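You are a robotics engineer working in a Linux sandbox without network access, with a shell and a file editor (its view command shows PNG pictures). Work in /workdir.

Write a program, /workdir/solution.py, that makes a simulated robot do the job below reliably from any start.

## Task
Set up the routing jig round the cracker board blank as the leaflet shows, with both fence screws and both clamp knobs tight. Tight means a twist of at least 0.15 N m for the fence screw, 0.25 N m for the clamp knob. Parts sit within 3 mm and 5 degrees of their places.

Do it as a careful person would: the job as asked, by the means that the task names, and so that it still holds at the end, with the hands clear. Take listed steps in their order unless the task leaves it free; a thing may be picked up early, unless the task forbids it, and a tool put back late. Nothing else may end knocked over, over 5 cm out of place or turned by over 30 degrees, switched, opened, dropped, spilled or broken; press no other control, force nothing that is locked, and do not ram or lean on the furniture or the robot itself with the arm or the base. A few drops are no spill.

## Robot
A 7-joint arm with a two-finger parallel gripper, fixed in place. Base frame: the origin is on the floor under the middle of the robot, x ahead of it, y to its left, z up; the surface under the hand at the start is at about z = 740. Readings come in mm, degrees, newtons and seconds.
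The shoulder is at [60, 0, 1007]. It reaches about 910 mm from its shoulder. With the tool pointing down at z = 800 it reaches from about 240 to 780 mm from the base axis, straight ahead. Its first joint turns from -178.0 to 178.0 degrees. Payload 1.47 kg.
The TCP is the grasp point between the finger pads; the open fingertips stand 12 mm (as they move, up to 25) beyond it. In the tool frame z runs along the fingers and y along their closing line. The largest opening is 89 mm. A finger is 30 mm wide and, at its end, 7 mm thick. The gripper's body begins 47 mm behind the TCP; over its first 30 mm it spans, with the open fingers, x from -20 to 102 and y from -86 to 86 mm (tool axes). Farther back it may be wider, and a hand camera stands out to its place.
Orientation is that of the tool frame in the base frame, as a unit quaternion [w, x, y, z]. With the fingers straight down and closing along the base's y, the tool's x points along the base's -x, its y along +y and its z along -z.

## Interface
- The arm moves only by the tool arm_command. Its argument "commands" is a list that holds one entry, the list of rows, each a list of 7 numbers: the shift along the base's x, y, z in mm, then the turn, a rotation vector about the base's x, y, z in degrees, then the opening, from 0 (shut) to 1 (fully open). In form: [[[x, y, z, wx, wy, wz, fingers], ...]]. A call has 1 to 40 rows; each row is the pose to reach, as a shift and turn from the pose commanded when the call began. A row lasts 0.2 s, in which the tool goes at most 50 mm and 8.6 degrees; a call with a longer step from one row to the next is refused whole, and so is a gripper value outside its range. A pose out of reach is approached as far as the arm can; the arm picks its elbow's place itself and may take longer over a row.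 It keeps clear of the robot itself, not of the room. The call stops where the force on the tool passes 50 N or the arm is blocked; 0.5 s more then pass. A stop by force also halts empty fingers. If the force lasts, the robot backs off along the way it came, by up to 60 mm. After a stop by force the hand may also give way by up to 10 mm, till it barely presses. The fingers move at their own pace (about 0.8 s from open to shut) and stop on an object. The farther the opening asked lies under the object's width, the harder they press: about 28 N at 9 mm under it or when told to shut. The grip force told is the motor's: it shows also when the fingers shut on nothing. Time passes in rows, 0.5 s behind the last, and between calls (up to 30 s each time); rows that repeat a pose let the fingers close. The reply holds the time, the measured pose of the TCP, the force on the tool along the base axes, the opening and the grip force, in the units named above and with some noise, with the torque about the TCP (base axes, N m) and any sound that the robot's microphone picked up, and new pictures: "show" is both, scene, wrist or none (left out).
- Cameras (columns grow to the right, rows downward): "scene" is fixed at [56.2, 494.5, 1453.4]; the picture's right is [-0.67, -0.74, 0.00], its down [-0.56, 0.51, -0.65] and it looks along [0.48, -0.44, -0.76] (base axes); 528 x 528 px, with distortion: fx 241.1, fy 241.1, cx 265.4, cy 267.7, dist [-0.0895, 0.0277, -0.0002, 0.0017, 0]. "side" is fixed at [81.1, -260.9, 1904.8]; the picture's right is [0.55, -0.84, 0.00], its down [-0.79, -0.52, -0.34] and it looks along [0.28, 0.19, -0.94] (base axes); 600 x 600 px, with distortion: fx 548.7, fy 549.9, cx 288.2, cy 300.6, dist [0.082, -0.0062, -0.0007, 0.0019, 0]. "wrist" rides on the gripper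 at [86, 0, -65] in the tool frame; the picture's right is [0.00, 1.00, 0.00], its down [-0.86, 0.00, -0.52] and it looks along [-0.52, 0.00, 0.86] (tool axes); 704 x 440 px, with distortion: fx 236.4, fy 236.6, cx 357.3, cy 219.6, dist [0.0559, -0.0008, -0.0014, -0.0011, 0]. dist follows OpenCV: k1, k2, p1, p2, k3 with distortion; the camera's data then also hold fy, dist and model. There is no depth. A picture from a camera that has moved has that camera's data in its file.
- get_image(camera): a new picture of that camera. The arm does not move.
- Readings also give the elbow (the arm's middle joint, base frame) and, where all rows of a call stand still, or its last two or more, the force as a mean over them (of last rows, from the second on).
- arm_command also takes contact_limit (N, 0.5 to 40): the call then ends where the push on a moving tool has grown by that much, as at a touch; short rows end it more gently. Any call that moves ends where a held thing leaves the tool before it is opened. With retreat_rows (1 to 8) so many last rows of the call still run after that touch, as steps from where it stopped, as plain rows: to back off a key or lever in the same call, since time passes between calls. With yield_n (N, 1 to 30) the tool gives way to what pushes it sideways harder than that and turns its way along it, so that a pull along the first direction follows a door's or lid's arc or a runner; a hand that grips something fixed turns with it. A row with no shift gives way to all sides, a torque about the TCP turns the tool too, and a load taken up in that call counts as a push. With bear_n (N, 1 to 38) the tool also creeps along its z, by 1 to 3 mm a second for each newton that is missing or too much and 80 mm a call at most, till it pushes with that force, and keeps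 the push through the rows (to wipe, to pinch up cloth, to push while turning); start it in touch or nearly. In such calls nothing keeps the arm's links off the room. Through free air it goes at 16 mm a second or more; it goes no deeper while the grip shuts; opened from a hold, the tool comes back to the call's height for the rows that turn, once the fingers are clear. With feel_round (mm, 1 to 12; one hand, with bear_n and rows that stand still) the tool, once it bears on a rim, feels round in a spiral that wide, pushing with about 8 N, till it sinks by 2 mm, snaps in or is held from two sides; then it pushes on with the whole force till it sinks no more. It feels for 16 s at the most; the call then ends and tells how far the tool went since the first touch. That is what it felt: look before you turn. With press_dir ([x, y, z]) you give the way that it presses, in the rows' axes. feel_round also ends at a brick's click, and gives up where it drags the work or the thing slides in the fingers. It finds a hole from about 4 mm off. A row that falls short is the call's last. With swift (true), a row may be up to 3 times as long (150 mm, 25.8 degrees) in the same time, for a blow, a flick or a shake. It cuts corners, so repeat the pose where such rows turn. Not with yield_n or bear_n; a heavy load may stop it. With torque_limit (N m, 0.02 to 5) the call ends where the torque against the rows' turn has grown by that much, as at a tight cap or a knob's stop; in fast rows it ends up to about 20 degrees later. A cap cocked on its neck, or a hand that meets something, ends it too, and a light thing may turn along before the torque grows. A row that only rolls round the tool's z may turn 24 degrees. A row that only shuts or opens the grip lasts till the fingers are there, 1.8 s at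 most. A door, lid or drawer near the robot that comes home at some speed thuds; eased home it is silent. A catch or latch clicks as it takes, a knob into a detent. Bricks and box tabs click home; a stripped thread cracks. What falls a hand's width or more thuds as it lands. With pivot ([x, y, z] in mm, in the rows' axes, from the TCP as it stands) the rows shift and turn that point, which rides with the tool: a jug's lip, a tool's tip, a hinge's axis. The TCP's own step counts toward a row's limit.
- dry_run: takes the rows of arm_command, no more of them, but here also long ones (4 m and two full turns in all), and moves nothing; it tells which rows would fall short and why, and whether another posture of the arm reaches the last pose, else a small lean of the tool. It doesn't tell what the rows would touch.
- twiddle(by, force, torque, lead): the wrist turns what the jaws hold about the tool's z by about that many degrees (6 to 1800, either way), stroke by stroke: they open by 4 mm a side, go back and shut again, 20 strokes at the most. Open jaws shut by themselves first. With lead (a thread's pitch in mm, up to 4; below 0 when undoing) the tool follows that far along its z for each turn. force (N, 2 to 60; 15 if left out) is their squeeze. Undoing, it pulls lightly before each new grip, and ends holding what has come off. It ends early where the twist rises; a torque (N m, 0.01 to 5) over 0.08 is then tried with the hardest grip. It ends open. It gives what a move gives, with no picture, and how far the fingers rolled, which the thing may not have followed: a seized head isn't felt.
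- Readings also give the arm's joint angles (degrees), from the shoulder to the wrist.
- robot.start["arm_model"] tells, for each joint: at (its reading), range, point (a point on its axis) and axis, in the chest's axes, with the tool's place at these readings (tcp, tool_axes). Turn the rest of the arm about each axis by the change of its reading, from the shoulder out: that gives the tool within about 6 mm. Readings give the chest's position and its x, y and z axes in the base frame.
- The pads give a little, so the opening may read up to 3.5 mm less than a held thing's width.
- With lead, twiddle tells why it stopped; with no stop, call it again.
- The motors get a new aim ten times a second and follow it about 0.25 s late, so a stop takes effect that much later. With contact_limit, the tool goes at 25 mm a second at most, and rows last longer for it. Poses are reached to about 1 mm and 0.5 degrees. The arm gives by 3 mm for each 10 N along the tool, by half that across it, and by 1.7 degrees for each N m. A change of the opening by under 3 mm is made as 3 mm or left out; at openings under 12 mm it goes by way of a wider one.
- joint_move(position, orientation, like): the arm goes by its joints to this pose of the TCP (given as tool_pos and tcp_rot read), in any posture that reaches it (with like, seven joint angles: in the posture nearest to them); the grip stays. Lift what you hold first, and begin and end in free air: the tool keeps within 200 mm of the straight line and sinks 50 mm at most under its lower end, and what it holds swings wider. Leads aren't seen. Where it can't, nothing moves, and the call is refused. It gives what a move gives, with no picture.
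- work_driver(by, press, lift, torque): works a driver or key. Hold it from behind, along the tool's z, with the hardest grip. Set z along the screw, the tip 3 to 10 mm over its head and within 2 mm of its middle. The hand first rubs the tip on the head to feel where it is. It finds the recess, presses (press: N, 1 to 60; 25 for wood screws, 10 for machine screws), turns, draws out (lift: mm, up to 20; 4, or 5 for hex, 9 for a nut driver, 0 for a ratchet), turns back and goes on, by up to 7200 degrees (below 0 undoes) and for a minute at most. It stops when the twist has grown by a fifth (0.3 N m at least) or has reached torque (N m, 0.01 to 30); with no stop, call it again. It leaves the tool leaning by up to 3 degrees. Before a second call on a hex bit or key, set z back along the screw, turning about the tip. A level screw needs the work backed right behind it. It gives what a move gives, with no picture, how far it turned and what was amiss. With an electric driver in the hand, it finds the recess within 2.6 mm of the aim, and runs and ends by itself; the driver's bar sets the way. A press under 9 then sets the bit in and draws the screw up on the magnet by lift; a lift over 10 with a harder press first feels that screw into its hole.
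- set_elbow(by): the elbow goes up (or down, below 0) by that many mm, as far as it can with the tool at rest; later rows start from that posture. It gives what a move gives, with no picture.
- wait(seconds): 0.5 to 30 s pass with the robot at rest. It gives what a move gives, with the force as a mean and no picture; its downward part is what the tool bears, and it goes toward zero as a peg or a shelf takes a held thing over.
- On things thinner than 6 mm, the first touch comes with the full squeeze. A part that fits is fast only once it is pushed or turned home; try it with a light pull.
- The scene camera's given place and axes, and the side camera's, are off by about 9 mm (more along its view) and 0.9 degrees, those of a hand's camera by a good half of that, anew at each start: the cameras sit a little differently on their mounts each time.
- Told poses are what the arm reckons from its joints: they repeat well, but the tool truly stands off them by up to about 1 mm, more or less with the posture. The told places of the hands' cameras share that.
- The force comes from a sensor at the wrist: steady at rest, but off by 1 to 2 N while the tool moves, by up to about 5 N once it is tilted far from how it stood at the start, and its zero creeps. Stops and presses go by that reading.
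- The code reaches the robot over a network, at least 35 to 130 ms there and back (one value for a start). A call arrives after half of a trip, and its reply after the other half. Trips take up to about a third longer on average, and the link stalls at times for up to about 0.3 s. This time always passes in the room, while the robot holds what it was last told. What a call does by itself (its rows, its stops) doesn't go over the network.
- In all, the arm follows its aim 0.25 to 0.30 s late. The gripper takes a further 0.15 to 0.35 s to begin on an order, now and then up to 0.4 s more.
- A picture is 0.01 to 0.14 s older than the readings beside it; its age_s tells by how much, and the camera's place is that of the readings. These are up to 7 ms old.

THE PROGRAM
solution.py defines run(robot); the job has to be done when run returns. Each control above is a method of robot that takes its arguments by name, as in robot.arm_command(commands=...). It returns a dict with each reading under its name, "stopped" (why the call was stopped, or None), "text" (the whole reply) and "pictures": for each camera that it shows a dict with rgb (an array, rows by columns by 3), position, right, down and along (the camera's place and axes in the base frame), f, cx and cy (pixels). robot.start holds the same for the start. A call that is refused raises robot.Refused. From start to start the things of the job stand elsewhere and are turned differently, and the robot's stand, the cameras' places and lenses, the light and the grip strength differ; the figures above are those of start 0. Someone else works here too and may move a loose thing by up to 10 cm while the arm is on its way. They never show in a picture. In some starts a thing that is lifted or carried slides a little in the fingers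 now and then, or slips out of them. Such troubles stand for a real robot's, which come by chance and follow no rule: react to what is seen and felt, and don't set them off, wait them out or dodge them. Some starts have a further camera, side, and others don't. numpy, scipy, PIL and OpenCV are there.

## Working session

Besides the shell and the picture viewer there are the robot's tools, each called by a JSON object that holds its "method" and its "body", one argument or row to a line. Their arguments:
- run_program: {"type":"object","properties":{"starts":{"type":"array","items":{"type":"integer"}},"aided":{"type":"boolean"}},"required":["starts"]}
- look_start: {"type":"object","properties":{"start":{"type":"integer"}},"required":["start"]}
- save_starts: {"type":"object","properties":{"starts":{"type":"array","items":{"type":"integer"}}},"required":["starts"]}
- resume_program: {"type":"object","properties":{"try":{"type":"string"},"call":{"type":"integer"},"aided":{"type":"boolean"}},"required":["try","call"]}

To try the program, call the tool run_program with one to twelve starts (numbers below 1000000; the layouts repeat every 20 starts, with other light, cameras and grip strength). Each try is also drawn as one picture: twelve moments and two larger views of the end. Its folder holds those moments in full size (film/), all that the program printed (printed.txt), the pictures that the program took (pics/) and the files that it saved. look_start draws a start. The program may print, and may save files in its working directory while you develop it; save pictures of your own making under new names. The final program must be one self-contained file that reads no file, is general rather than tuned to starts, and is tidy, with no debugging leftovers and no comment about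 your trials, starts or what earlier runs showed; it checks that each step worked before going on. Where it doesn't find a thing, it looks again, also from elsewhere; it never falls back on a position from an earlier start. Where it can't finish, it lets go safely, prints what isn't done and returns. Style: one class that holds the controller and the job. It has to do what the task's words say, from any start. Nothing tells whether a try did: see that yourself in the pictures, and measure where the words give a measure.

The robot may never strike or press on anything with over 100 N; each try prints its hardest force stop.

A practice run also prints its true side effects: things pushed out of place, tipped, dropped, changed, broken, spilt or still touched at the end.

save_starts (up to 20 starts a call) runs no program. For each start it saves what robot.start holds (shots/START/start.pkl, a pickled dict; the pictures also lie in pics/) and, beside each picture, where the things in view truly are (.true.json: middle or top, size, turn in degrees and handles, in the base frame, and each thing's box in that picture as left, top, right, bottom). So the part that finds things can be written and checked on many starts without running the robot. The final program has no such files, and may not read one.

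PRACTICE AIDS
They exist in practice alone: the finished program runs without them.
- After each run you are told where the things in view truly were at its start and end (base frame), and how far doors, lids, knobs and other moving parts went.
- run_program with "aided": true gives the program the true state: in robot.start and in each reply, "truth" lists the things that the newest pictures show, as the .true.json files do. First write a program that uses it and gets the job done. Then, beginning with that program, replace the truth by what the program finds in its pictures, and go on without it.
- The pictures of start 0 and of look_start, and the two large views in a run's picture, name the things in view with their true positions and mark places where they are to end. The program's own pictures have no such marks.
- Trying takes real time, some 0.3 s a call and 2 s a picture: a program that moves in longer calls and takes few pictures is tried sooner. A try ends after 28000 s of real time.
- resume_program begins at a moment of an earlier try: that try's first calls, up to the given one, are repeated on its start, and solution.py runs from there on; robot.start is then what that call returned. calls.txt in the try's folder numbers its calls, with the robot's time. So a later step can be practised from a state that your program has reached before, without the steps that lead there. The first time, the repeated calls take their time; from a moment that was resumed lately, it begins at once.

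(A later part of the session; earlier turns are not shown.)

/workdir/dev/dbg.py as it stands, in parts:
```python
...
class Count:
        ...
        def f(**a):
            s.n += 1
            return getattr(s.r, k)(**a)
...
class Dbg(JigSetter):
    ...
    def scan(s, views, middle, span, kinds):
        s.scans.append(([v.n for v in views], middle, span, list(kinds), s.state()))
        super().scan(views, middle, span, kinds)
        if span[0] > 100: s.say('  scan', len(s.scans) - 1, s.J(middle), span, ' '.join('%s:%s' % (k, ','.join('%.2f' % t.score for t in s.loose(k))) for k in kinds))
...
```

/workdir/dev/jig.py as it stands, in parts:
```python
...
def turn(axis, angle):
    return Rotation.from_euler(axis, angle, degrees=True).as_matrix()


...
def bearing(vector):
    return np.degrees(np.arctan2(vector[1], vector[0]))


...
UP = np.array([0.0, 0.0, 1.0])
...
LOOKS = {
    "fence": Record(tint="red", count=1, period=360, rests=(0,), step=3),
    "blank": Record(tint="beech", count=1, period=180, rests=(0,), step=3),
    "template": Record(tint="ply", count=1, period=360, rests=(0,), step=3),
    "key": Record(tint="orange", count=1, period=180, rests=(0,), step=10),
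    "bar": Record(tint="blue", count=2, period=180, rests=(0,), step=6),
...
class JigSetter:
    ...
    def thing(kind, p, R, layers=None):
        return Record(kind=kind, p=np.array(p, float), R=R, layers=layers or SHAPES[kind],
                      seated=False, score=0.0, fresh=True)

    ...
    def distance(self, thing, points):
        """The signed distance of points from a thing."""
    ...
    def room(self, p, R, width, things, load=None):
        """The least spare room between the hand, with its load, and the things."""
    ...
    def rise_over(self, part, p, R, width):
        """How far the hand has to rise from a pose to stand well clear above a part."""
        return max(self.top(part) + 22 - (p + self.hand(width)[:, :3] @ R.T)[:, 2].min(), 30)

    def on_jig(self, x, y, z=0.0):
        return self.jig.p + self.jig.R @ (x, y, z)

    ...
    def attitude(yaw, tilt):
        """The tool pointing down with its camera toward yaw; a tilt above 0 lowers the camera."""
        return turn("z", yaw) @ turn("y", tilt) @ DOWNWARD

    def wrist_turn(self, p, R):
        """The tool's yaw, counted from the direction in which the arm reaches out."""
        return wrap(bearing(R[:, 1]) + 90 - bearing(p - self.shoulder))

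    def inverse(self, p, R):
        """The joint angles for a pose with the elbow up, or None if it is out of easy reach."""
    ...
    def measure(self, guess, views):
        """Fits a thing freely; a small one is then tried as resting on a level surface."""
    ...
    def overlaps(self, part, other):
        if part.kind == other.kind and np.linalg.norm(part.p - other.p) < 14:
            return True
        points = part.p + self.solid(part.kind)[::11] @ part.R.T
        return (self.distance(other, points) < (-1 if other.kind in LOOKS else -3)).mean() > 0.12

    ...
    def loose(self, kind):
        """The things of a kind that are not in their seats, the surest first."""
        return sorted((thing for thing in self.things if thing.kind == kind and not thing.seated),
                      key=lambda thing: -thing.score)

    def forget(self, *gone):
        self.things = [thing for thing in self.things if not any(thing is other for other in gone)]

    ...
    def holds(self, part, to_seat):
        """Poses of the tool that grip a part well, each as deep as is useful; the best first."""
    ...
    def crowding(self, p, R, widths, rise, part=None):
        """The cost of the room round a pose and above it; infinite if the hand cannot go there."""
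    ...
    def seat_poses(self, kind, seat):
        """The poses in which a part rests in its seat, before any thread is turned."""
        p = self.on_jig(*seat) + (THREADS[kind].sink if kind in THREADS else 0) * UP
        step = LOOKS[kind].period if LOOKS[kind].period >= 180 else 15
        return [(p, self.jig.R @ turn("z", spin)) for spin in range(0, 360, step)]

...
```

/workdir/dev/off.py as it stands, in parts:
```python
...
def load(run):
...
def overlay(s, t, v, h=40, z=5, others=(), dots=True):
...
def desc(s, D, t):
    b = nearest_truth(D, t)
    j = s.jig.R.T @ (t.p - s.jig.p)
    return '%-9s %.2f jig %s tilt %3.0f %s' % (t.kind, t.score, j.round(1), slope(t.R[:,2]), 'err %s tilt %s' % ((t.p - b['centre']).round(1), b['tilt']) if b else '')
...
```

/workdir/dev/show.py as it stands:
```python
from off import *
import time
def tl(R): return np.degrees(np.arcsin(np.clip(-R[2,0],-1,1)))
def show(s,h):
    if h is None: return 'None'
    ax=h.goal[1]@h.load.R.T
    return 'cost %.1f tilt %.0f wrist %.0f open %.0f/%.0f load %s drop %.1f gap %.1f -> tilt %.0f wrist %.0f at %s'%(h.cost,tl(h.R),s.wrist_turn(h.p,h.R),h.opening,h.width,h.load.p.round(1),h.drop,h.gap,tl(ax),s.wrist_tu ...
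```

```bash
cd /workdir/runs && for n in 5; do echo "---- $n"; cut -c1-290 022_start$n/ev.txt | grep -v "gripped"; done
```

```text
---- 5
#47 67s   scan 0 [ 0. 10.  0.] (600, 250) fence:0.73 blank:0.78 template:0.60 key:0.56 bar:0.75,0.63 knob:0.73,0.69 post:0.57,0.53 peg:0.77,0.72,0.66 screw:0.51 socket:0.81,0.80,0.79,0.69,0.59,0.54
#47 67s == fence (0, 43.5, 10) 452s real
#54 88s  inspect 1 fence 0.77 [-182.8 -185.8   -5.9] t3 y-169.1 err [ 0.5  0.  -1.3] t3
#54 88s  SEAT cost 19.3 tilt -30 wr -100 open 68/52 load [ 0.   0.  21.4] drop 0.0 gap 5.7 -> tilt -33 wr 101 
#73 129s   gauge 0 shift [ 0.1  0.7 -0.5] turn [0.8 0.1 0.1] err [ 1.  -0.5 -0.7] t0 j3 -98
#88 154s   insert True [0.4 0 31.1][-0 2 0] [0.4 0 31.1][0 2 0] [0.2 0.6 0 ][-0 1 2]
#95 169s  seen_at 0 fence 0.81 [-0.3 43.6  9.1] t2 y-0.0 err [ 0.3  0.9 -1.4] t0 miss [-0.3  0.1 -0.9]
#95 169s == peg (-148.5, -15, 1) 564s real
#102 182s  inspect 2 peg 0.58 [ 155.  -148.6   -6. ] t0 y10.4 err [ 1.3  0.3 -0.5] t0
#102 182s  SEAT cost 3.8 tilt -10 wr 5 open 32/16 load [-1.1  0.  23.9] drop 3.7 gap 10.5 -> tilt -10 wr 83 
#145 258s   insert True [-0.2 0.1 10.4][-3 -2 3] [-0.9 -0.5 9.1][1 -0 -0] [-0.9 -0.5 9.1][1 -0 0] [-0.9 -0.1 3.3][0 -0 1]
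#153 273s  seen_at 1 peg 0.78 [-148.5  -14.3    0.6] t4 y138.4 err [ 1.1 -0.  -0.9] t0 miss [-0.   0.7 -0.4]
#153 273s == peg (-90, -55.5, 1) 679s real
#160 287s  inspect 3 peg 0.63 [ 214.4 -175.6   -6. ] t0 y33.1 err [ 0.4  0.8 -0.5] t0
#160 287s  SEAT cost 0.7 tilt -0 wr 6 open 32/16 load [-0. -0. 24.] drop 1.2 gap 13.0 -> tilt -0 wr 1 
#196 346s   insert True [0.1 -0.4 9.4][-1 -1 0] [0.1 -0.4 9.4][-1 -1 0] [0 -0.1 0.6][-1 -0 1]
#203 360s  seen_at 2 peg 0.74 [-89.9 -56.1   0.2] t7 y74.9 err [-0.7  0.3 -1.3] t0 miss [ 0.1 -0.6 -0.8]
#203 360s == peg (90, -55.5, 1) 768s real
#210 374s  inspect 4 peg 0.50 [ 335.3 -189.6    3. ] t0 y13.7 err [-0.4 -0.1 -0.5] t0
#210 374s  SEAT cost 11.8 tilt 10 wr -3 open 23/16 load [ 5.1 -0.  27.6] drop 0.0 gap 14.9 -> tilt 10 wr -5 
#240 432s   insert True [0.2 -0.7 8.8][-0 0 0] [0.2 -0.7 8.8][-0 0 0] [0.8 -0.4 0.7][-1 -1 3]
#247 445s  seen_at 3 peg 0.95 [ 90.1 -56.   -0.8] t2 y44.4 err [ 0.8  0.3 -2.3] t0 miss [ 0.1 -0.5 -1.8]
#247 445s == blank (0, -15, 10) 862s real
#254 458s  inspect 5 blank 0.85 [-427.8  -73.1   -3.2] t1 y-0.5 err [-0.2  0.2 -2.7] t0
#254 458s  SEAT cost 22.6 tilt -0 wr 48 open 80/64 load [-0.   0.  18.2] drop 12.8 gap 5.8 -> tilt 0 wr 102 
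#261 468s   MOVED? 45 err [-0.2  0.2 -2.7] t0
#261 468s   take FAILED
#268 480s  inspect 6 blank 0.83 [-427.7  -73.    -3.4] t2 y-0.4 err [-0.1  0.1 -2.9] t0
#268 480s  SEAT cost 23.2 tilt -0 wr -132 open 80/64 load [-0.   0.  18.2] drop 12.9 gap 5.0 -> tilt -1 wr -78 
#288 514s   gauge 1 shift [ 0.  -0.1  1.8] turn [ 0.  -0.7 -0.1] err [ 0.5  0.1 -1.7] t2 j3 -23
#305 537s   insert True [-0.2 -0.7 16 ][-1 -0 -0] [-0.1 -0.7 16 ][-1 -0 -0] [-0.3 0 14.4][-0 -0 4]
#312 551s  seen_at 4 blank 0.80 [ -0.3 -15.7   8.9] t0 y-0.0 err [-0.   0.8 -1.6] t0 miss [-0.3 -0.7 -1.1]
#312 551s == template (0, -9.5, 26) 973s real
#319 565s  inspect 7 template 0.50 [-427.4   53.7    6.3] t0 y-0.3 err [ 0.6  0.  -1.2] t0
#319 565s  SEAT cost 6.5 tilt -0 wr 58 open 57/41 load [ -0.  -36.   17.7] drop 1.2 gap 11.3 -> tilt 0 wr 102 
#340 602s   gauge 2 shift [ 0.6  0.9 -4.2] turn [ 8.   0.1 -0.3] err [ 1.2 -0.3 -5.6] t0 j3 -13
#363 634s   insert True [0.5 -0.2 10.8][0 -0 0] [0.5 -0.2 10.8][0 -0 0] [0.3 -0.4 6.7][1 -3 3] [0.5 -0.5 6.2][0 -1 2] [0.4 -0.6 5 ][0 -1 3]
#370 649s  seen_at 5 template 0.68 [ -0.2 -10.7  25.1] t1 y-0.1 err [ 1.   0.7 -1.4] t0 miss [-0.2 -1.2 -0.9]
#370 649s == post (-210, -15, 9.5) 1112s real
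#377 663s  inspect 8 post 0.62 [335.7 -57.6  11.5] t0 y-3.8 err [ 0.6  0.7 -1. ] t0
#377 663s  SEAT cost 1.4 tilt -0 wr 44 open 38/22 load [-0.   0.  28.4] drop 0.0 gap 20.0 -> tilt -0 wr 60 
#412 724s   insert True [0.4 -0.2 9.2][0 -0 0] [0.4 -0.2 9.1][0 0 0] [-0.1 -0.2 -0.4][0 0 0]
#421 742s  seen_at 6 post 0.84 [-210.3  -14.8    9.7] t0 y75.1 err [ 0.5  0.7 -0.8] t0 miss [-0.3  0.2  0.2]
#421 742s == post (210, -15, 9.5) 1223s real
#429 758s  inspect 9 post 0.64 [356.7 -93.2  11.5] t0 y-7.4 err [ 1.1  0.6 -1. ] t0
#429 758s  SEAT cost 0.9 tilt -0 wr -1 open 38/22 load [ 0.   0.  28.4] drop 0.0 gap 20.0 -> tilt 0 wr -40 
#480 840s   insert True [0.5 -0.3 9.7][0 -0 1] [-0.1 -0.4 10.3][3 -1 0] [0.1 -0.5 8.7][2 -1 0] [0.1 -0.5 8.7][2 -1 0] [0.3 -0.1 0.1][-0 -1 4]
#489 856s  seen_at 7 post 0.68 [209.8 -14.9   9.7] t1 y-5.5 err [ 1.1  0.7 -0.8] t0 miss [-0.2  0.1  0.2]
#489 856s == bar (-176, -15, 40) 1392s real
#496 868s   scan 11 [311.4  91.9  -3. ] (160, 160) bar:0.62
#496 868s  inspect 10 NONE for bar 0.42 [311.4  91.9  -3. ] t0 y102.2 err [ 1.   0.2 -0.5] t0
#503 882s  inspect 12 bar 0.66 [329.6  -5.7  -3. ] t0 y1.9 err [ 0.5 -0.1 -0.5] t0
#503 882s  SEAT cost 3.6 tilt -0 wr -44 open 44/28 load [-0.  0. 18.] drop 0.0 gap 1.2 -> tilt 0 wr -100 
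#524 918s   gauge 3 shift [-2.3 -0.1 -1.9] turn [-0.   1.4  0.2] err [ 0.5  2.4 -2.2] t0 j3 18
#548 956s   insert True [-0.2 0.4 31.3][-2 0 2] [-1  0.1 30.4][-1 -1 2] [-1  0.1 30.4][-1 -1 2] [-1.3 -0.3 -1.5][-0 -0 -0]
#555 970s  seen_at 8 bar 0.53 [-175.7  -15.3   40.1] t5 y-0.5 err [ 0.1  0.1 -0.4] t0 miss [ 0.3 -0.3  0.1]
#562 983s  inspect 13 bar 0.58 [-175.6  -14.    39.4] t6 y-0.1 err [ 1.4  0.1 -1.1] t0
#562 983s  SEAT cost 1.9 tilt -0 wr 79 open 44/28 load [-0.   0.  16.5] drop 0.0 gap 20.0 -> tilt 0 wr 80 
#577 1010s   gauge 4 shift [ 2.3  0.5 -0.2] turn [-0.3 -1.3  0.1] err [ 0.8 -2.8 -3.3] t1 j3 14
#608 1057s   insert True [0.2 0 31.8][-0 -1 3] [-1.4 0.8 32 ][-0 -1 3] [1.6 0.8 30.2][1 -1 2] [1.6 0.8 30.1][1 -1 2] [2.3 0.5 -0.9][2 -2 1]
#615 1071s  seen_at 9 bar 0.73 [-176.4  -14.5   38.9] t1 y-0.3 err [ 0.9 -0.1 -1.6] t0 miss [-0.4  0.5 -1.1]
#615 1071s == bar (176, -15, 40) 1745s real
#622 1084s    fly failed [-150.7 -125.7  223.4]
#632 1100s   scan 14 [ 0. 30.  0.] (600, 270) fence: blank: template: key:0.53 bar:0.68 knob:0.72,0.72 post: peg: screw: socket:0.89,0.86,0.85,0.85,0.81,0.60,0.56
#639 1127s  inspect 15 bar 0.71 [311.4  91.4  -3. ] t0 y102.2 err [ 0.6  0.3 -0.5] t0
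#639 1127s  SEAT cost 4.2 tilt -0 wr 49 open 44/28 load [-0.  0. 18.] drop 0.0 gap 1.2 -> tilt -0 wr -58 
#653 1154s   gauge 5 shift [-3.2  0.1 -1.2] turn [0.  0.7 0.1] err [ 0.9  2.7 -1.7] t0 j3 -18
#687 1203s   insert True [-1  0.3 31.5][-2 0 3] [-1.4 -0.3 31.2][-2 -0 3] [-1.5 -0.1 29.8][-0 0 -0] [-1.5 -0.1 29.8][-0 -0 -0] [-1.7 -0.1 9.6][-2 -3 3] [-1.6 -0.5 -0.5][1 0 0]
#694 1217s  seen_at 10 bar 0.76 [175.9 -14.6  38.2] t3 y0.2 err [ 1.4  0.6 -2.2] t0 miss [-0.1  0.4 -1.8]
#694 1217s == knob (-176, -15, 61) 1916s real
#701 1229s   scan 17 [ 409.9 -107.6    2. ] (160, 160) knob:0.73,0.65
#701 1229s  inspect 16 NONE for knob 0.42 [ 409.9 -107.6    2. ] t0 y54.2 err [ 0.7  0.4 -0.5] t0
#708 1249s  inspect 18 knob 0.68 [ 501.3 -108.     1.9] t0 y21.2 err [ 0.5  0.  -0.6] t0
#708 1249s  SEAT cost 1.6 tilt -0 wr 21 open 55/39 load [ 0.  -0.  22.4] drop 0.0 gap 11.4 -> tilt 0 wr 5 
#746 1311s   insert True [-0.1 0.3 6.5][-0 0 0] [-0.1 0.3 6.4][-0 0 0] [-0.2 0.4 0.9][-1 -0 0]
#753 1324s  seen_at 11 knob 0.68 [-175.8  -15.1   66.7] t1 y75.6 err [ 0.2  0.3 -1.8] t0 miss [ 0.2 -0.1 -1.3]
#827 1481s    STOP stopped in row 11: the torque grew by the amount asked; the commanded pose is now the measured one [-1.1 -0.5  1. ]
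#856 1517s   spin True -0.01 [-275 w38.7>38.7 T0.00] -0.01 [-300 w38.7>38.7 T0.01] -0.01 [-300 w38.7>38.7 T0.04] -0.01 [-301 w38.7>38.7 T0.01] -0.01 [-301 w38.7>38.7 T0.03] 0.00 [-300 w38.7>38.7 T0.02] 0.00 [-300 w38.7>38.7 T0.01] -0.01 [-95 w38.7>38.7 T-0.20!] -0.14 0.19 0.09 0.15 0.37 0.
#861 1527s  seen_at 12 knob 0.57 [-176.4  -14.9   59.5] t2 y93.2 err [ 0.5  0.9 -2. ] t0 miss [-0.4  0.1 -1.5]
#861 1527s == knob (176, -15, 61) 2402s real
#868 1540s  inspect 19 knob 0.70 [ 410.5 -107.7    1.9] t0 y54.1 err [ 0.7 -0.1 -0.6] t0
#868 1540s  SEAT cost 2.7 tilt -0 wr -70 open 50/39 load [ 0.  -0.  22.4] drop 0.0 gap 11.4 -> tilt 0 wr -58 
#899 1595s   insert True [0.2 -0  6.6][0 -0 0] [0.2 -0  6.6][0 -1 0] [0.1 -0.5 -0 ][0 -0 0]
#906 1609s  seen_at 13 knob 0.71 [176.1 -15.2  67.2] t1 y89.8 err [ 0.8  0.4 -1.3] t0 miss [ 0.1 -0.2 -0.8]
#983 1770s    STOP stopped in row 11: the torque grew by the amount asked; the commanded pose is now the measured one [ 0.8 -1.7  0.1]
#1012 1807s   spin True -0.02 [-272 w38.7>38.7 T0.04] -0.01 [-299 w38.7>38.7 T0.03] -0.01 [-301 w38.7>38.7 T-0.01] -0.01 [-301 w38.7>38.7 T0.03] -0.01 [-300 w38.7>38.7 T0.00] -0.01 [-300 w38.7>38.7 T-0.01] -0.01 [-300 w38.7>38.7 T0.00] -0.01 [-98 w38.7>38.7 T-0.19!] -0.07 0.14 0.16 0.11 0.
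#1017 1816s  seen_at 14 knob 0.68 [175.9 -15.   59.1] t0 y106.5 err [ 0.9  0.5 -2.4] t0 miss [-0.1  0.  -1.9]
#1018 1820s END 2887s real fe 3 pe 4 pe 3 pe 3 bl moved notaken bl 3 te 5 po 3 po 5 ba 4 ba 5 ba 6 kn 3 T kn 3 T
```

```bash
cd /workdir/runs && for n in 2 11 15 18; do echo "---- $n"; tail -1 022_start$n/ev.txt | cut -c1-300; done; cut -c1-300 022_start2/ev.txt | grep -v "gripped" | sed -n '/== template/,$p'
```

```text
---- 2
#1195 2147s END 2946s real fe 3 pe 3 pe 3 pe 3 bl moved notaken bl 3 te> te> te> notaken te> STUCK po 3 po 3 ba 3 ba 5 ba LOST ba 3 STUCK ba 4 ba 4 ba 4 ba 4 STUCK kn 6 T STUCK
---- 11
#863 1750s END 2355s real fe 3 noplan pe 4 noplan pe moved notaken pe 3 noplan noplan noplan noplan STUCK bl moved notaken bl 3 te 4 po 3 po 3 ba 4 ba 5 STUCK STUCK
---- 15
#932 1717s END 2923s real fe 3 pe 3 pe 3 pe 3 bl moved notaken bl 3 te 3 po LOST po 3 po 3 ba 4 ba 5 kn 4 T kn 3 T
---- 18
#892 1609s END 2643s real fe 3 pe 3 pe 3 pe 4 bl moved notaken bl 3 te 3 po 3 po 3 ba 5 ba 5 kn 3 T kn 3 T
#296 542s == template (0, -9.5, 26) 988s real
#303 555s  inspect 7 template 0.77 [-415.    63.4    5.4] t0 y2.7 err [-0.3  0.8 -1.9] t0
#303 555s  RELAY cost 2.5 tilt -0 wr 62 open 57/41 load [ -0.  -36.   18.4] drop 0.0 gap 11.1 -> tilt 0 wr -82 [   0. -135.  -14.]
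#332 614s  inspect 8 template 0.58 [  -1.1 -133.7    1.8] t8 y-179.9 err [-1.1 -0.4  3.5] t12
#332 614s  RELAY cost 2.3 tilt 10 wr -81 open 57/41 load [ -0.  -36.   18.4] drop 0.0 gap 5.1 -> tilt 10 wr -82 [   0. -135.  -10.]
#359 664s  inspect 9 template 0.48 [   0.4 -134.     3.9] t5 y-180.0 err [-1.3 -0.6  5.6] t12
#359 664s  RELAY cost 2.3 tilt 10 wr -81 open 57/41 load [  0.  -36.   18.4] drop 0.0 gap 10.6 -> tilt 10 wr -82 [   0. -135.  -10.]
#374 696s   take FAILED
#381 709s   scan 11 [   0.4 -134.     3.9] (160, 160) template:0.41
#381 709s  inspect 10 NONE for template 0.41 [   0.4 -134.     3.9] t5 y-180.0 err [ 8.7 10.4  7.6] t11
#388 724s  inspect 12 template 0.56 [   1.1 -149.1    1. ] t6 y179.9 err [-1.5 -0.8  4.7] t11
#388 724s  RELAY cost 3.4 tilt 20 wr -80 open 57/41 load [  0.  -36.   17.7] drop 0.0 gap 2.8 -> tilt 21 wr -82 [   0. -135.   -5.]
#408 761s STUCK the template did not go into its place
#408 761s == post (-210, -15, 9.5) 1227s real
#415 777s  inspect 13 post 0.69 [257.9 -60.9  11.5] t0 y-0.3 err [ 0.5  0.9 -0.7] t0
#415 777s  SEAT cost 1.2 tilt -0 wr 4 open 38/22 load [-0.   0.  28.4] drop 0.0 gap 15.0 -> tilt -0 wr 58 
#440 827s   insert True [-0.4 -0.2 8.4][0 0 -0] [-0.4 -0.2 8.4][0 0 -0] [-0 -0.6 -0.3][-0 0 0]
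#443 833s    fly failed [-152.   -27.9  112.4]
#443 833s    fly failed [-166.3  -55.2  112.4]
#443 833s    fly failed [-207.4  -23.4   96. ]
#447 841s  seen_at 5 post 0.65 [-209.8  -14.7    9.8] t0 y103.6 err [ 0.5  0.4 -0.5] t0 miss [0.2 0.3 0.3]
#447 841s == post (210, -15, 9.5) 1330s real
#455 857s  inspect 14 post 0.69 [318.  -51.7  11.5] t0 y12.6 err [ 0.4  0.8 -0.7] t0
#455 857s  SEAT cost 1.2 tilt -0 wr 6 open 38/22 load [-0.   0.  28.4] drop 0.0 gap 20.0 -> tilt -0 wr -47 
#492 917s   insert True [0.1 0.1 8.2][0 -1 -0] [0.1 0.1 8.2][0 -1 -0] [0.4 -0  0.2][-0 -0 1]
#501 934s  seen_at 6 post 0.73 [209.7 -14.8   8.8] t1 y-25.1 err [-0.   0.6 -1.4] t0 miss [-0.3  0.2 -0.7]
#501 934s == bar (-176, -15, 40) 1448s real
#508 947s  inspect 15 bar 0.76 [320.   -4.7  -3. ] t0 y0.1 err [ 0.1  0.7 -0.3] t0
#508 947s  SEAT cost 3.7 tilt -0 wr -54 open 44/28 load [ 0. -0. 18.] drop 0.0 gap 1.2 -> tilt -0 wr -104 
#525 978s   gauge 2 shift [-0.4  0.9 -0.6] turn [-0.3  1.1  0.1] err [-0.8  1.  -1.5] t0 j3 14
#540 1002s   insert True [-0.4 0.1 29.6][0 -0 -0] [-0.4 0.1 29.6][0 -0 0] [-0.8 -0.3 -1 ][-0 -0 0]
#547 1016s  seen_at 7 bar 0.68 [-176.3  -14.7   37.6] t5 y-0.1 err [ 0.1  0.7 -0.6] t5 miss [-0.3  0.3 -2.4]
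#554 1028s  inspect 16 bar 0.69 [-175.8  -14.4   37.2] t6 y0.1 err [ 0.8  0.5 -1.1] t5
#554 1028s  SEAT cost 2.4 tilt -0 wr 76 open 44/28 load [ 0.   0.  16.5] drop 0.0 gap 20.0 -> tilt 4 wr 76 
#571 1055s   gauge 3 shift [ 2.2  0.5 -0.3] turn [-0.2  0.2 -0.2] err [ 1.1 -1.3 -1.9] t1 j3 4
#602 1101s   insert True [0.9 -0.1 31.6][2 0 3] [1.1 0.5 31.4][3 0 4] [1.8 0.2 30 ][0 -0 1] [1.9 0.2 30 ][0 -0 1] [2.3 0.5 -0.7][0 0 0]
#609 1115s  seen_at 8 bar 0.68 [-176.3  -15.    37.7] t5 y0.2 err [-0.   0.5 -0.5] t5 miss [-0.3  0.  -2.3]
#616 1126s  inspect 17 bar 0.68 [-176.5  -15.    37.4] t4 y0.3 err [-0.2  0.6 -0.8] t5
#616 1126s  SEAT cost 1.7 tilt -0 wr 76 open 44/28 load [ 0.   0.  16.5] drop 0.0 gap 20.0 -> tilt 4 wr 76 
#630 1148s    STOP stopped in row 9: the held thing left the tool; the commanded pose is now the measured one [0.  0.1 0.6]
#630 1148s   LOST bar [-176.7  -14.6   93.3]
#638 1161s   scan 18 [-176.6  -14.6    0. ] (200, 200) bar:0.74,0.45
#645 1173s  inspect 19 bar 0.70 [-176.9  -15.3   36.6] t5 y-0.1 err [-0.6  0.7 -1.6] t5
#645 1173s  SEAT cost 2.6 tilt -0 wr -104 open 44/28 load [-0.  -0.  16.5] drop 0.0 gap 20.0 -> tilt -5 wr -104 
#665 1205s   gauge 4 shift [ 0.2 -0.3  0.7] turn [0.1 0.4 0.1] err [-0.6  0.2 -1.8] t1 j3 0
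#678 1226s   insert True [-0.5 -0.1 29.9][-0 0 0] [-0.5 -0.1 29.9][-0 0 0] [-0.4 -0.5 -0.9][-0 0 2]
#685 1240s  seen_at 9 bar 0.68 [-176.4  -15.2   37.3] t5 y-1.0 err [-0.2  0.4 -0.9] t5 miss [-0.4 -0.2 -2.7]
#685 1240s STUCK the bar did not go into its place
#685 1240s == bar (176, -15, 40) 1856s real
#692 1251s  inspect 20 bar 0.62 [-176.2  -15.    37.5] t5 y-1.0 err [ 0.   0.4 -0.8] t5
#692 1251s  SEAT cost 2.4 tilt -0 wr -105 open 44/28 load [ 0.  -0.  16.5] drop 0.0 gap 20.0 -> tilt -5 wr -66 
#713 1283s   gauge 5 shift [-0.1  0.1 -0.3] turn [-0.1  1.   0.3] err [-0.3  1.3 -1.3] t0 j3 -10
#733 1314s   insert True [-0.3 0.1 29.5][-0 -0 0] [-0.3 0.1 29.5][-0 -0 -0] [-0.4 -0  9.4][-0 0 0] [-0.5 -0.1 -1.4][-3 -0 0]
#740 1328s  seen_at 10 bar 0.75 [176.1 -14.3  36.9] t6 y-0.5 err [ 0.6  0.8 -1.3] t5 miss [ 0.1  0.7 -3.1]
#747 1339s  inspect 21 bar 0.70 [176.  -15.6  37.1] t7 y-0.3 err [-0.4 -0.1 -1.1] t5
#747 1339s  SEAT cost 2.9 tilt -0 wr -66 open 44/28 load [ 0.  -0.  16.5] drop 0.0 gap 20.0 -> tilt 5 wr -66 
#768 1369s   gauge 6 shift [-1.6 -0.2  1.3] turn [ 0.3  1.7 -0.1] err [-0.8  1.6 -1.2] t1 j3 1
#792 1405s   insert True [-0.8 0.1 31.8][-2 -2 4] [-1.3 -0.3 29.6][-2 -0 -0] [-1.2 -0.2 29.6][-3 -0 -1] [-1.2 -0.6 -0.2][0 1 0]
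#799 1419s  seen_at 11 bar 0.75 [175.8 -15.2  36.4] t4 y-1.1 err [-0.3  0.3 -1.9] t5 miss [-0.2 -0.2 -3.6]
#806 1430s  inspect 22 bar 0.74 [176.2 -15.8  36.3] t6 y-0.7 err [-0.5 -0.4 -2. ] t5
#806 1430s  SEAT cost 2.2 tilt -0 wr -67 open 44/28 load [-0.   0.  16.5] drop 0.0 gap 20.0 -> tilt 6 wr -66 
#826 1459s   gauge 7 shift [-1.6  0.6  0.8] turn [-0.2  2.8 -0.2] err [-1.3  1.7 -1.1] t2 j3 2
#849 1494s   insert True [-0.8 0.3 31.6][-3 -0 1] [-1.3 -0.5 29.4][-0 -0 0] [-1.3 -0.5 29.3][0 -0 0] [-1.8 -0.1 -0.4][0 -0 0]
#856 1507s  seen_at 12 bar 0.75 [175.7 -15.3  36. ] t5 y-0.6 err [-0.4  0.2 -2.3] t5 miss [-0.3 -0.3 -4. ]
#863 1520s  inspect 23 bar 0.64 [176.  -14.9  37.6] t6 y-0.2 err [ 0.1  0.4 -0.6] t5
#863 1520s  SEAT cost 2.1 tilt -0 wr -66 open 44/28 load [ 0.  -0.  16.5] drop 0.0 gap 20.0 -> tilt 5 wr -66 
#881 1546s   gauge 8 shift [-2.   0.3 -0.8] turn [0.1 0.7 0.1] err [-1.1  1.7 -1.2] t1 j3 2
#905 1583s   insert True [-0.5 0.2 31.8][-3 -3 4] [-0.9 -0.3 29.3][-2 -1 0] [-0.9 -0.3 29.3][-2 -1 0] [-1.2 -0.7 -0.4][-1 -0 0]
#912 1598s  seen_at 13 bar 0.70 [175.9 -15.2  36.6] t6 y-0.1 err [-0.2  0.2 -1.7] t5 miss [-0.1 -0.2 -3.4]
#912 1598s STUCK the bar did not go into its place
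#912 1598s == knob (-176, -15, 61) 2273s real
#919 1611s   scan 25 [ 323.  -205.7   -3. ] (160, 160) knob:0.82,0.59
#919 1611s  inspect 24 NONE for knob 0.42 [ 323.  -205.7   -3. ] t55 y-31.6 err [0.  0.5 0.8] t55
#926 1630s  inspect 26 knob 0.81 [457.  -16.7   1.9] t0 y36.1 err [ 0.5  0.3 -0.3] t0
#926 1630s  SEAT cost 3.6 tilt 10 wr -158 open 55/39 load [ 1.  -0.  21.5] drop 0.0 gap 8.2 -> tilt 10 wr -149 
#979 1718s   insert True [-0.1 -0.4 13.7][-0 0 3] [-1.5 1.5 12.6][-1 2 2] [-1.6 2.1 6.3][0 -0 -0] [-1.6 2.1 6.3][0 -0 0] [-2.1 1.7 2.5][-1 -2 3] [-2.2 1.7 2.4][0 -4 9]
#986 1732s  seen_at 14 knob 0.64 [-175.9  -15.3   68.3] t4 y104.9 err [ 0.  -0.   0.1] t0 miss [ 0.1 -0.3  0.3]
#1060 1889s    STOP stopped in row 13: the torque grew by the amount asked; the commanded pose is now the measured one [ 0.2 -1.5  1.5]
#1079 1912s   spin True 0.00 [-241 w38.8>38.8 T0.03] 0.00 [-300 w38.8>38.8 T0.01] 0.01 [-300 w38.8>38.8 T0.05] 0.01 [-301 w38.8>38.8 T0.04] 0.00 [-299 w38.8>38.8 T0.01] 0.00 [-300 w38.8>38.8 T0.03] 0.00 [-301 w38.8>38.8 T0.00] -0.01 [-105 w38.8>38.8 T-0.22!] -0.25 0.30 0.30 0.31 0.22 0.33 0.32 0.89 
#1084 1922s  seen_at 15 knob 0.62 [-176.2  -15.1   60.3] t4 y104.8 err [-0.   0.3 -0.9] t0 miss [-0.2 -0.1 -0.7]
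#1084 1922s == knob (176, -15, 61) 2717s real
#1091 1934s   scan 28 [ 323.2 -205.8   -4. ] (160, 160) knob:0.57
#1091 1934s  inspect 27 NONE for knob 0.42 [ 323.2 -205.8   -4. ] t57 y-35.8 err [ 0.1  0.2 -0.3] t55
#1108 1970s   scan 29 [-0. 30.  0.] (600, 270) fence: blank: template:0.62 key:0.45 bar:0.78,0.70 knob:0.66 post: peg: screw:0.74,0.61 socket:0.88,0.82,0.81,0.81,0.80,0.79,0.65
#1121 2006s    fly failed [-157.3 -178.6  154.7]
#1131 2023s    fly failed [  -1.3 -178.9  154.7]
#1149 2055s    fly failed [474.2 103.2 154.7]
#1149 2055s    fly failed [483.  101.6 154.7]
#1149 2055s    fly failed [471.2 111.6 154.7]
#1151 2058s   scan 30 [-0. 30.  0.] (600, 270) knob:0.60
#1164 2086s    fly failed [-157.3 -178.6  154.7]
#1174 2101s    fly failed [  -1.3 -178.9  154.7]
#1192 2133s    fly failed [474.2 103.2 154.7]
#1192 2133s    fly failed [483.  101.6 154.7]
#1192 2133s    fly failed [471.2 111.6 154.7]
#1194 2136s   scan 31 [-0. 30.  0.] (600, 270) knob:0.57
#1194 2136s STUCK no loose knob was found
#1195 2147s END 2946s real fe 3 pe 3 pe 3 pe 3 bl moved notaken bl 3 te> te> te> notaken te> STUCK po 3 po 3 ba 3 ba 5 ba LOST ba 3 STUCK ba 4 ba 4 ba 4 ba 4 STUCK kn 6 T STUCK
```

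```bash
cd /workdir/runs && cut -c1-200 022_start11/ev.txt | grep -E "NO PLAN|inspect|STUCK|MOVED|scan|==" | sed -n '1,24p;/== knob/,$p' | head -60; grep -h "NONE" 022_start15/ev.txt 022_start18/ev.txt | cut -c1-200; grep -h -A1 "LOST" 022_start15/ev.txt | cut -c1-200;  grep -h "spin" 022_start*/ev.txt | sed 's/.*!\]//' | cut -c1-200
```

```text
#59 89s   scan 0 [ 0. 10.  0.] (600, 250) fence:0.83 blank:0.69 template:0.64 key:0.48 bar:0.76,0.72 knob:0.82,0.81 post:0.59,0.57 peg:0.79,0.76,0.70 screw:0.78,0.71 socket:0.82,0.81,0.81,0.80,0.80,0.
#59 89s == fence (0, 43.5, 10) 486s real
#66 107s  inspect 1 fence 0.83 [-425.6 -158.9   -1.2] t1 y-176.9 err [ 0.3 -0.5  0.1] t0
#107 185s == peg (-148.5, -15, 1) 591s real
#114 203s  inspect 2 peg 0.77 [ 185.1 -172.4  -12.3] t90 y63.8 err [ 0.8 -0.2 -0. ] t90
#114 203s  NO PLAN 0
#121 235s  inspect 3 peg 0.61 [ 296.3 -179.1    3. ] t0 y9.6 err [1.1 0.6 0.3] t0
#168 321s == peg (-90, -55.5, 1) 743s real
#175 338s  inspect 4 peg 0.79 [ 185.1 -172.5  -12.3] t90 y-116.5 err [ 0.7 -0.2 -0. ] t90
#175 338s  NO PLAN 1
#182 365s  inspect 5 peg 0.60 [ 373.2 -169.2    3. ] t0 y3.3 err [1.  0.7 0.3] t0
#185 384s   MOVED? 41 err [-52.    1.7   6.3] t90
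#192 399s   scan 7 [ 373.2 -169.2    3. ] (160, 160) peg:0.79,0.68
#192 399s  inspect 6 NONE for peg 0.42 [ 373.2 -169.2    3. ] t0 y3.3 err [-52.    1.7   6.3] t90
#199 417s  inspect 8 peg 0.72 [ 374.7 -116.8   -3.3] t90 y178.4 err [ 0.3  0.1 -0. ] t90
#248 505s == peg (90, -55.5, 1) 947s real
#255 520s  inspect 9 peg 0.78 [ 185.1 -172.5  -12.3] t90 y64.3 err [ 0.7 -0.2 -0. ] t90
#255 520s  NO PLAN 2
#262 545s  inspect 10 peg 0.80 [ 185.  -172.4  -12.3] t90 y-116.1 err [ 0.8 -0.1  0. ] t90
#262 545s  NO PLAN 3
#269 572s  inspect 11 peg 0.80 [ 185.  -172.5  -12.3] t90 y-116.5 err [ 0.7 -0.2 -0. ] t90
#269 572s  NO PLAN 4
#276 597s  inspect 12 peg 0.77 [ 185.3 -172.7  -12.3] t90 y-115.7 err [ 0.5 -0.4 -0. ] t90
#276 597s  NO PLAN 5
#627 1221s == knob (-176, -15, 61) 1848s real
#634 1234s   scan 22 [418.4 -31.    2. ] (160, 160) knob:0.75,0.72
#634 1234s  inspect 21 NONE for knob 0.42 [418.4 -31.    2. ] t0 y45.6 err [0.1 0.5 0.3] t0
#641 1252s   scan 24 [496.3 -41.    2. ] (160, 160) knob:0.75,0.70
#641 1252s  inspect 23 NONE for knob 0.42 [496.3 -41.    2. ] t0 y5.9 err [0.2 0.6 0.3] t0
#648 1269s   scan 26 [418.9 -30.5   2. ] (160, 160) knob:0.78,0.72
#648 1269s  inspect 25 NONE for knob 0.42 [418.9 -30.5   2. ] t0 y45.8 err [ 0.6 -0.   0.3] t0
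#655 1286s   scan 28 [496.3 -41.    2. ] (160, 160) knob:0.77,0.73
#655 1286s  inspect 27 NONE for knob 0.42 [496.3 -41.    2. ] t0 y5.8 err [0.2 0.5 0.3] t0
#673 1322s   scan 29 [-0. 30.  0.] (600, 270) fence: blank: template: key:0.44 bar: knob:0.79,0.76 post: peg:0.42 screw:0.78,0.27 socket:0.90,0.85,0.84,0.81,0.80,0.78,0.75
#716 1411s   scan 30 [-0. 30.  0.] (600, 270) knob:0.77,0.73
#759 1505s   scan 31 [-0. 30.  0.] (600, 270) knob:0.77,0.73
#759 1505s STUCK no loose knob was found
#759 1505s == knob (176, -15, 61) 2119s real
#776 1551s   scan 32 [-0. 30.  0.] (600, 270) fence: blank: template: key:0.45 bar: knob:0.80,0.76 post: peg:0.40 screw:0.77,0.27 socket:0.90,0.88,0.85,0.84,0.83,0.81,0.68
#819 1640s   scan 33 [-0. 30.  0.] (600, 270) knob:0.77,0.73
#862 1732s   scan 34 [-0. 30.  0.] (600, 270) knob:0.76,0.74
#862 1732s STUCK no loose knob was found
#863 1750s END 2355s real fe 3 noplan pe 4 noplan pe moved notaken pe 3 noplan noplan noplan noplan STUCK bl moved notaken bl 3 te 4 po 3 po 3 ba 4 ba 5 STUCK STUCK
#358 667s   LOST post [ 279.9 -103.4  128.9]
#366 684s   scan 9 [ 279.9 -103.4    0. ] (200, 200) post:0.58,0.57
--
#932 1717s END 2923s real fe 3 pe 3 pe 3 pe 3 bl moved notaken bl 3 te 3 po LOST po 3 po 3 ba 4 ba 5 kn 4 T kn 3 T
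#288 520s   spin True -0.01 [-292 w12.8>12.8 T-0.02] -0.01 [-300 w13.1>12.8 T0.03] -0.02 [-300 w13.1>12.8 T-0.04] -0.01 [-301 w13.1>12.8 T0.00] -0.02 [-301 w12.8>13.1 T-0.03] -0.02 [-300 w13.1>13.1 T0
 -0.01 0.16 0.06 0.05 0.22 0.07 0.18 0.19 0.36 0.36 0.40 0.18 0.41 0.39
 -0.05 0.11 0.05 0.08 -0.05 -0.01 0.21 0.05 0.14 0.18 0.48 0.55
 -0.10 -0.01 0.19 0.16 0.13 0.07 0.34 0.27 0.45 -0.03 0.52 0.03 0.11 0.72 0.57
 0.00 -0.06 0.16 0.22 0.29 0.14 0.08 0.47 0.31 0.04 0.40 0.16 0.71 0.51
 -0.25 0.30 0.30 0.31 0.22 0.33 0.32 0.89 0.81
 -0.14 0.19 0.09 0.15 0.37 0.17 0.24 0.19 0.35 0.57 0.11 0.57 0.13 0.57 0.54
 -0.07 0.14 0.16 0.11 0.30 0.04 0.26 0.12 0.30 0.36 0.30 0.26 0.61 0.52
#207 369s   spin True -0.01 [-259 w13.1>12.8 T-0.01] -0.01 [-301 w12.8>12.8 T0.00] -0.01 [-301 w13.1>12.8 T0.01] -0.01 [-300 w12.8>12.8 T-0.02] -0.01 [-300 w12.8>13.1 T0.02] 0.00 [-300 w13.1>13.1 T0.0
```

```bash
cd /workdir/dev && cat > o15.py <<'E'
from off import *
ims=[]
for run,i,kind in (('022_start5',10,'bar'),('022_start5',16,'knob'),('022_start2',24,'knob')):
    s,V,D=load(run)
    n,m,sp,k,st=D['scans'][i]; s.things,s.floors=pickle.loads(st)
    part=min(s.loose(kind),key=lambda t:np.linalg.norm(t.p-m))
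    vs=[V[j] for j in n]
    print(run,[ (t.kind,round(t.score,2),round(float(s.distance(t,part.p)))) for t in s.things if s.distance(t,part.p)<60])
    s.forget(part); print('  ',desc(s,D,s.measure(part,vs))); s.things,s.floors=pickle.loads(st)
    s.scan(vs,m,sp,k); print('  ',[desc(s,D,t) for t in s.things if s.distance(t,part.p)<40 and t.kind in LOOKS])
    ims+=[overlay(s,part,v,93,1.5) for v in vs]
cv2.imwrite('/tmp/a.png',np.vstack([np.hstack(ims[i:i+3]) for i in (0,3,6)])[...,::-1])
E
python o15.py
```

```text
022_start5 [('bar', np.float64(0.63), 4)]
   bar       0.76 jig [310.2  91.   -4.6] tilt  12 err [ 0.2  1.4 -2. ] tilt 0
   ['bar       0.42 jig [311.4  91.9  -3. ] tilt   0 err [ 1.   0.2 -0.5] tilt 0']
022_start5 [('knob', np.float64(0.72), 4), ('socket', np.float64(0.89), 40), ('socket', np.float64(0.85), 44)]
   knob      0.73 jig [ 410.3 -107.6    0.3] tilt   1 err [ 0.7  0.  -2.1] tilt 0
   ['screw     0.76 jig [ 423.3 -101.    -6.3] tilt  11 err [ 54.3 106.1 -12.8] tilt 0', 'screw     0.73 jig [ 407.1 -120.8   -5.3] tilt  17 err [ 34.5 122.2 -11.8] tilt 0']
022_start2 [('knob', np.float64(0.53), 4), ('socket', np.float64(0.79), 37), ('socket', np.float64(0.75), 56)]
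   knob      0.59 jig [ 323.2 -205.8   -4. ] tilt  57 err [ 0.1  0.2 -0.2] tilt 55
   ['screw     0.65 jig [ 332.2 -205.4   -4.9] tilt  91 err [-126.3   83.2    0.9] tilt 83', 'socket    0.68 jig [ 335.  -159.6   -4.5] tilt   0 ']
```

```bash
cd /workdir/dev && cat > o15.py <<'E'
from off import *
s,V,D=load('022_start5')
n,m,sp,k,st=D['scans'][10]; s.things,s.floors=pickle.loads(st)
part=min(s.loose('bar'),key=lambda t:np.linalg.norm(t.p-m)); vs=[V[j] for j in n]
s.forget(part); f=s.measure(part,vs)
print([(t.kind) for t in s.things+s.floors if s.overlaps(f,t)], [desc(s,D,t) for t in s.loose('bar')])
for t in s.things:
    if t.kind=='leaflet': print(s.jig.R.T@(t.p-s.jig.p), s.distance(t,f.p))
s.things,s.floors=pickle.loads(st); s.scan(vs,m,sp,['bar']); print([desc(s,D,t) for t in s.loose('bar')])
s.things,s.floors=pickle.loads(st); s.scan(vs,m,sp,k); print([desc(s,D,t) for t in s.things if t.kind in LOOKS and np.linalg.norm(t.p-m)<90])
ims=[overlay(s,part,v,93,2) for v in vs]
n,kind,pose,st=D['seens'][8]; s.things,s.floors=pickle.loads(st)
ims+=[overlay(s,s.thing(kind,*pose),V[n+j],93,2) for j in (0,1)]
s,V,D=load('022_start5'); b=s.thing('blank',s.on_jig(-427.8,-73.1,-1),s.jig.R@turn('z',-0.5))
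ims.append(overlay(s,b,V[45],372,0.5))
cv2.imwrite('/tmp/a.png',np.vstack([np.hstack(ims[i:i+3]) for i in (0,3)])[...,::-1])
E
python o15.py
```

```text
['board'] ['bar       0.64 jig [329.3  -5.9  -3. ] tilt   0 err [ 0.3  0.2 -0.5] tilt 0']
[ 82.12 208.15 -20.  ] 80.23283092924295
['bar       0.64 jig [329.3  -5.9  -3. ] tilt   0 err [ 0.3  0.2 -0.5] tilt 0', 'bar       0.42 jig [311.4  91.9  -3. ] tilt   0 err [ 1.   0.2 -0.5] tilt 0']
['bar       0.42 jig [311.4  91.9  -3. ] tilt   0 err [ 1.   0.2 -0.5] tilt 0']
```

View /tmp/a.png

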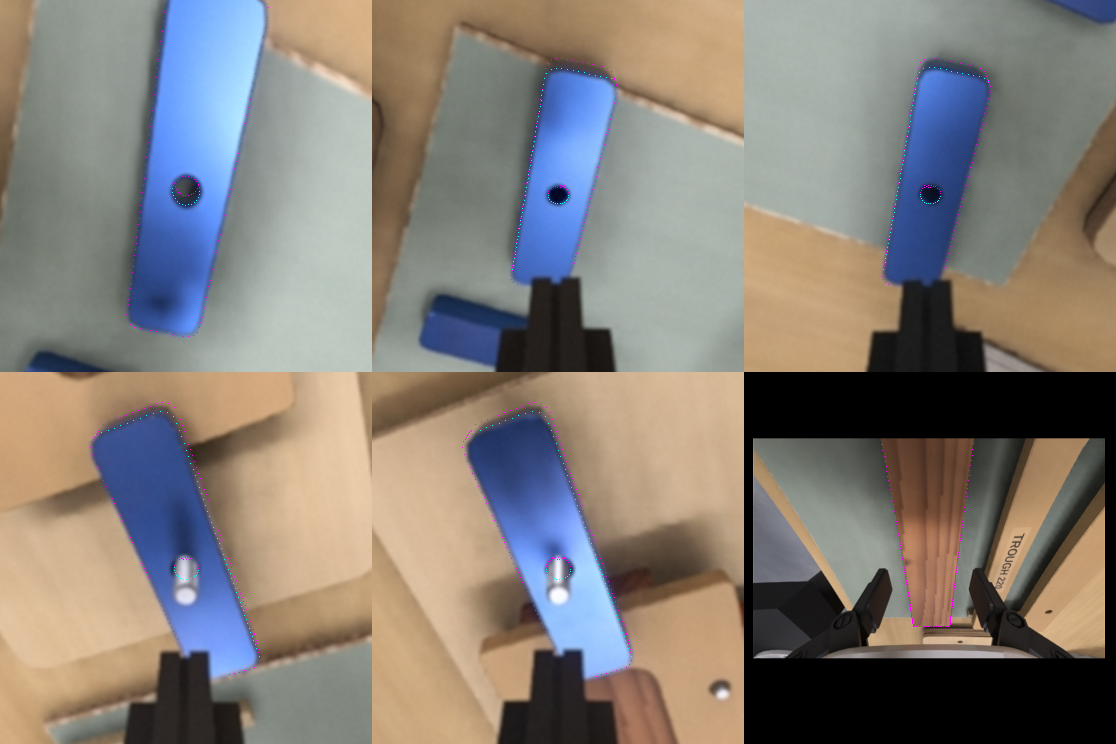

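```bash
cd /workdir/dev && cat > o16.py <<'E'
from show import *
s,V,D=load('022_start2')
part,seat,st=D['plans'][0]; s.things,s.floors=pickle.loads(st)
part=s.loose('template')[0]; s.forget(part)
print([(t.kind,(s.jig.R.T@(t.p-s.jig.p)).round()) for t in s.things if t.kind in('leaflet',)], bearing(s.jig.R.T@[t for t in s.things if t.kind=='leaflet'][0].R[:,0]))
for h in s.holds(part,True)[:14]:
    p,R=s.seat_poses('template',seat)[0]; ax=R@h.load.R.T; at=p+h.drop*UP-ax@h.load.p
    print('%.1f tilt %.0f wr %.0f'%(h.cost,tl(h.R),s.wrist_turn(h.p,h.R)),'goal wr %.0f'%s.wrist_turn(at,ax),s.inverse(at,ax) is not None,'floor %.1f'%s.room(at,ax,41,s.floors),[(t.kind,round(s.room(at,ax,49,[t]),1)) for t in s.things if s.room(at,ax,49,[t])<3])
s,V,D=load('022_start11')
part,seat,st=D['plans'][0]; s.things,s.floors=pickle.loads(st)
part=min(s.loose('peg'),key=lambda t:np.linalg.norm(t.p-part.p)); s.forget(part)
print('peg',[(t.kind,round(float(s.distance(t,part.p)))) for t in s.things+s.floors if s.distance(t,part.p)<60])
H=s.holds(part,False); print(len(H))
for h in H[:6]:
    rise=s.rise_over(part,h.p,h.R,h.width)
    print('%.1f tilt %.0f w %.0f gap %.1f'%(h.cost,tl(h.R),h.width,h.gap),h.load.p,'floor %.1f things %.1f'%(s.room(h.p,h.R,h.width,s.floors),s.room(h.p,h.R,h.width,s.things)),[s.inverse(h.p+l*UP,h.R) is not None for l in (0,rise)], s.crowding(h.p,h.R,(h.width,h.width+11),rise,part))
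for p in ([287,-180,772],[300,0,772],[330,0,772],[360,0,772]):
    p=np.array(p,float); print(p,np.linalg.norm((p-s.shoulder)[:2]),[t for t in range(-60,31,10) if s.inverse(p,s.attitude(bearing(p-s.shoulder),t)) is not None], s.inverse(p,s.attitude(bearing(p-s.shoulder),0)))
print(s.arm.range)
E
python o16.py
```

```text
[('leaflet', array([ 16., 151., -20.]))] 2.999999999999994
1.5 tilt -0 wr 62 goal wr 95 True floor 21.2 [('fence', np.float64(1.4))]
1.9 tilt -0 wr -118 goal wr -85 True floor 21.2 [('fence', np.float64(1.4))]
3.2 tilt -10 wr 62 goal wr 96 True floor 21.2 [('fence', np.float64(1.4))]
3.4 tilt 10 wr 62 goal wr 95 True floor 21.2 [('fence', np.float64(1.4))]
3.7 tilt 10 wr -118 goal wr -84 True floor 21.2 [('fence', np.float64(1.4))]
3.9 tilt -10 wr -118 goal wr -85 True floor 21.2 [('fence', np.float64(1.4))]
6.4 tilt -20 wr 63 goal wr 96 True floor 21.2 [('fence', np.float64(1.3))]
6.8 tilt 20 wr -117 goal wr -84 True floor 21.2 [('fence', np.float64(1.3))]
10.2 tilt -30 wr 63 goal wr 96 True floor 21.2 [('fence', np.float64(1.2))]
10.6 tilt 30 wr -117 goal wr -84 True floor 21.2 [('fence', np.float64(1.2))]
12.7 tilt -38 wr 63 goal wr 97 True floor 21.2 [('fence', np.float64(1.2))]
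13.6 tilt -63 wr 62 goal wr 96 True floor 21.2 [('fittings', np.float64(-0.8)), ('fence', np.float64(0.8))]
13.9 tilt -45 wr 63 goal wr 97 True floor 21.2 [('fence', np.float64(1.1))]
14.4 tilt -50 wr 63 goal wr 96 True floor 21.2 [('fence', np.float64(1.0))]
peg [('table', 8)]
7
4.8 tilt 30 w 16 gap 0.9 [ 2.37 -0.   24.5 ] floor 0.9 things 3.9 [True, True] 2.482379750517845
5.0 tilt -30 w 16 gap 0.9 [-2.37  0.   24.5 ] floor 0.9 things 29.4 [True, True] 0.9597889081652845
9.9 tilt 30 w 10 gap 0.9 [14.5  -0.   17.39] floor 0.9 things 3.8 [True, True] 3.3189806050981483
10.1 tilt -30 w 10 gap 0.9 [-14.5    0.    17.39] floor 0.9 things 41.2 [True, True] 3.3189806050981483
10.3 tilt 10 w 29 gap 1.0 [ 2.    0.   20.17] floor 1.0 things 29.8 [True, True] 0.8001389691123393
11.7 tilt 20 w 29 gap 1.0 [10.    0.   19.42] floor 1.0 things 15.4 [True, True] 0.8001588172204066
[ 287. -180.  772.] 289.7671651516093 [10, 20, 30] None
[300.   0. 772.] 240.00002083333243 [30] None
[330.   0. 772.] 270.0000185185179 [20, 30] None
[360.   0. 772.] 300.00001666666617 [10, 20, 30] None
[[-175.  175.]
 [-116.  118.]
 [-175.  175.]
 [  -3.  181.]
 [-175.  175.]
 [ -95.  178.]
 [-175.  175.]]
```

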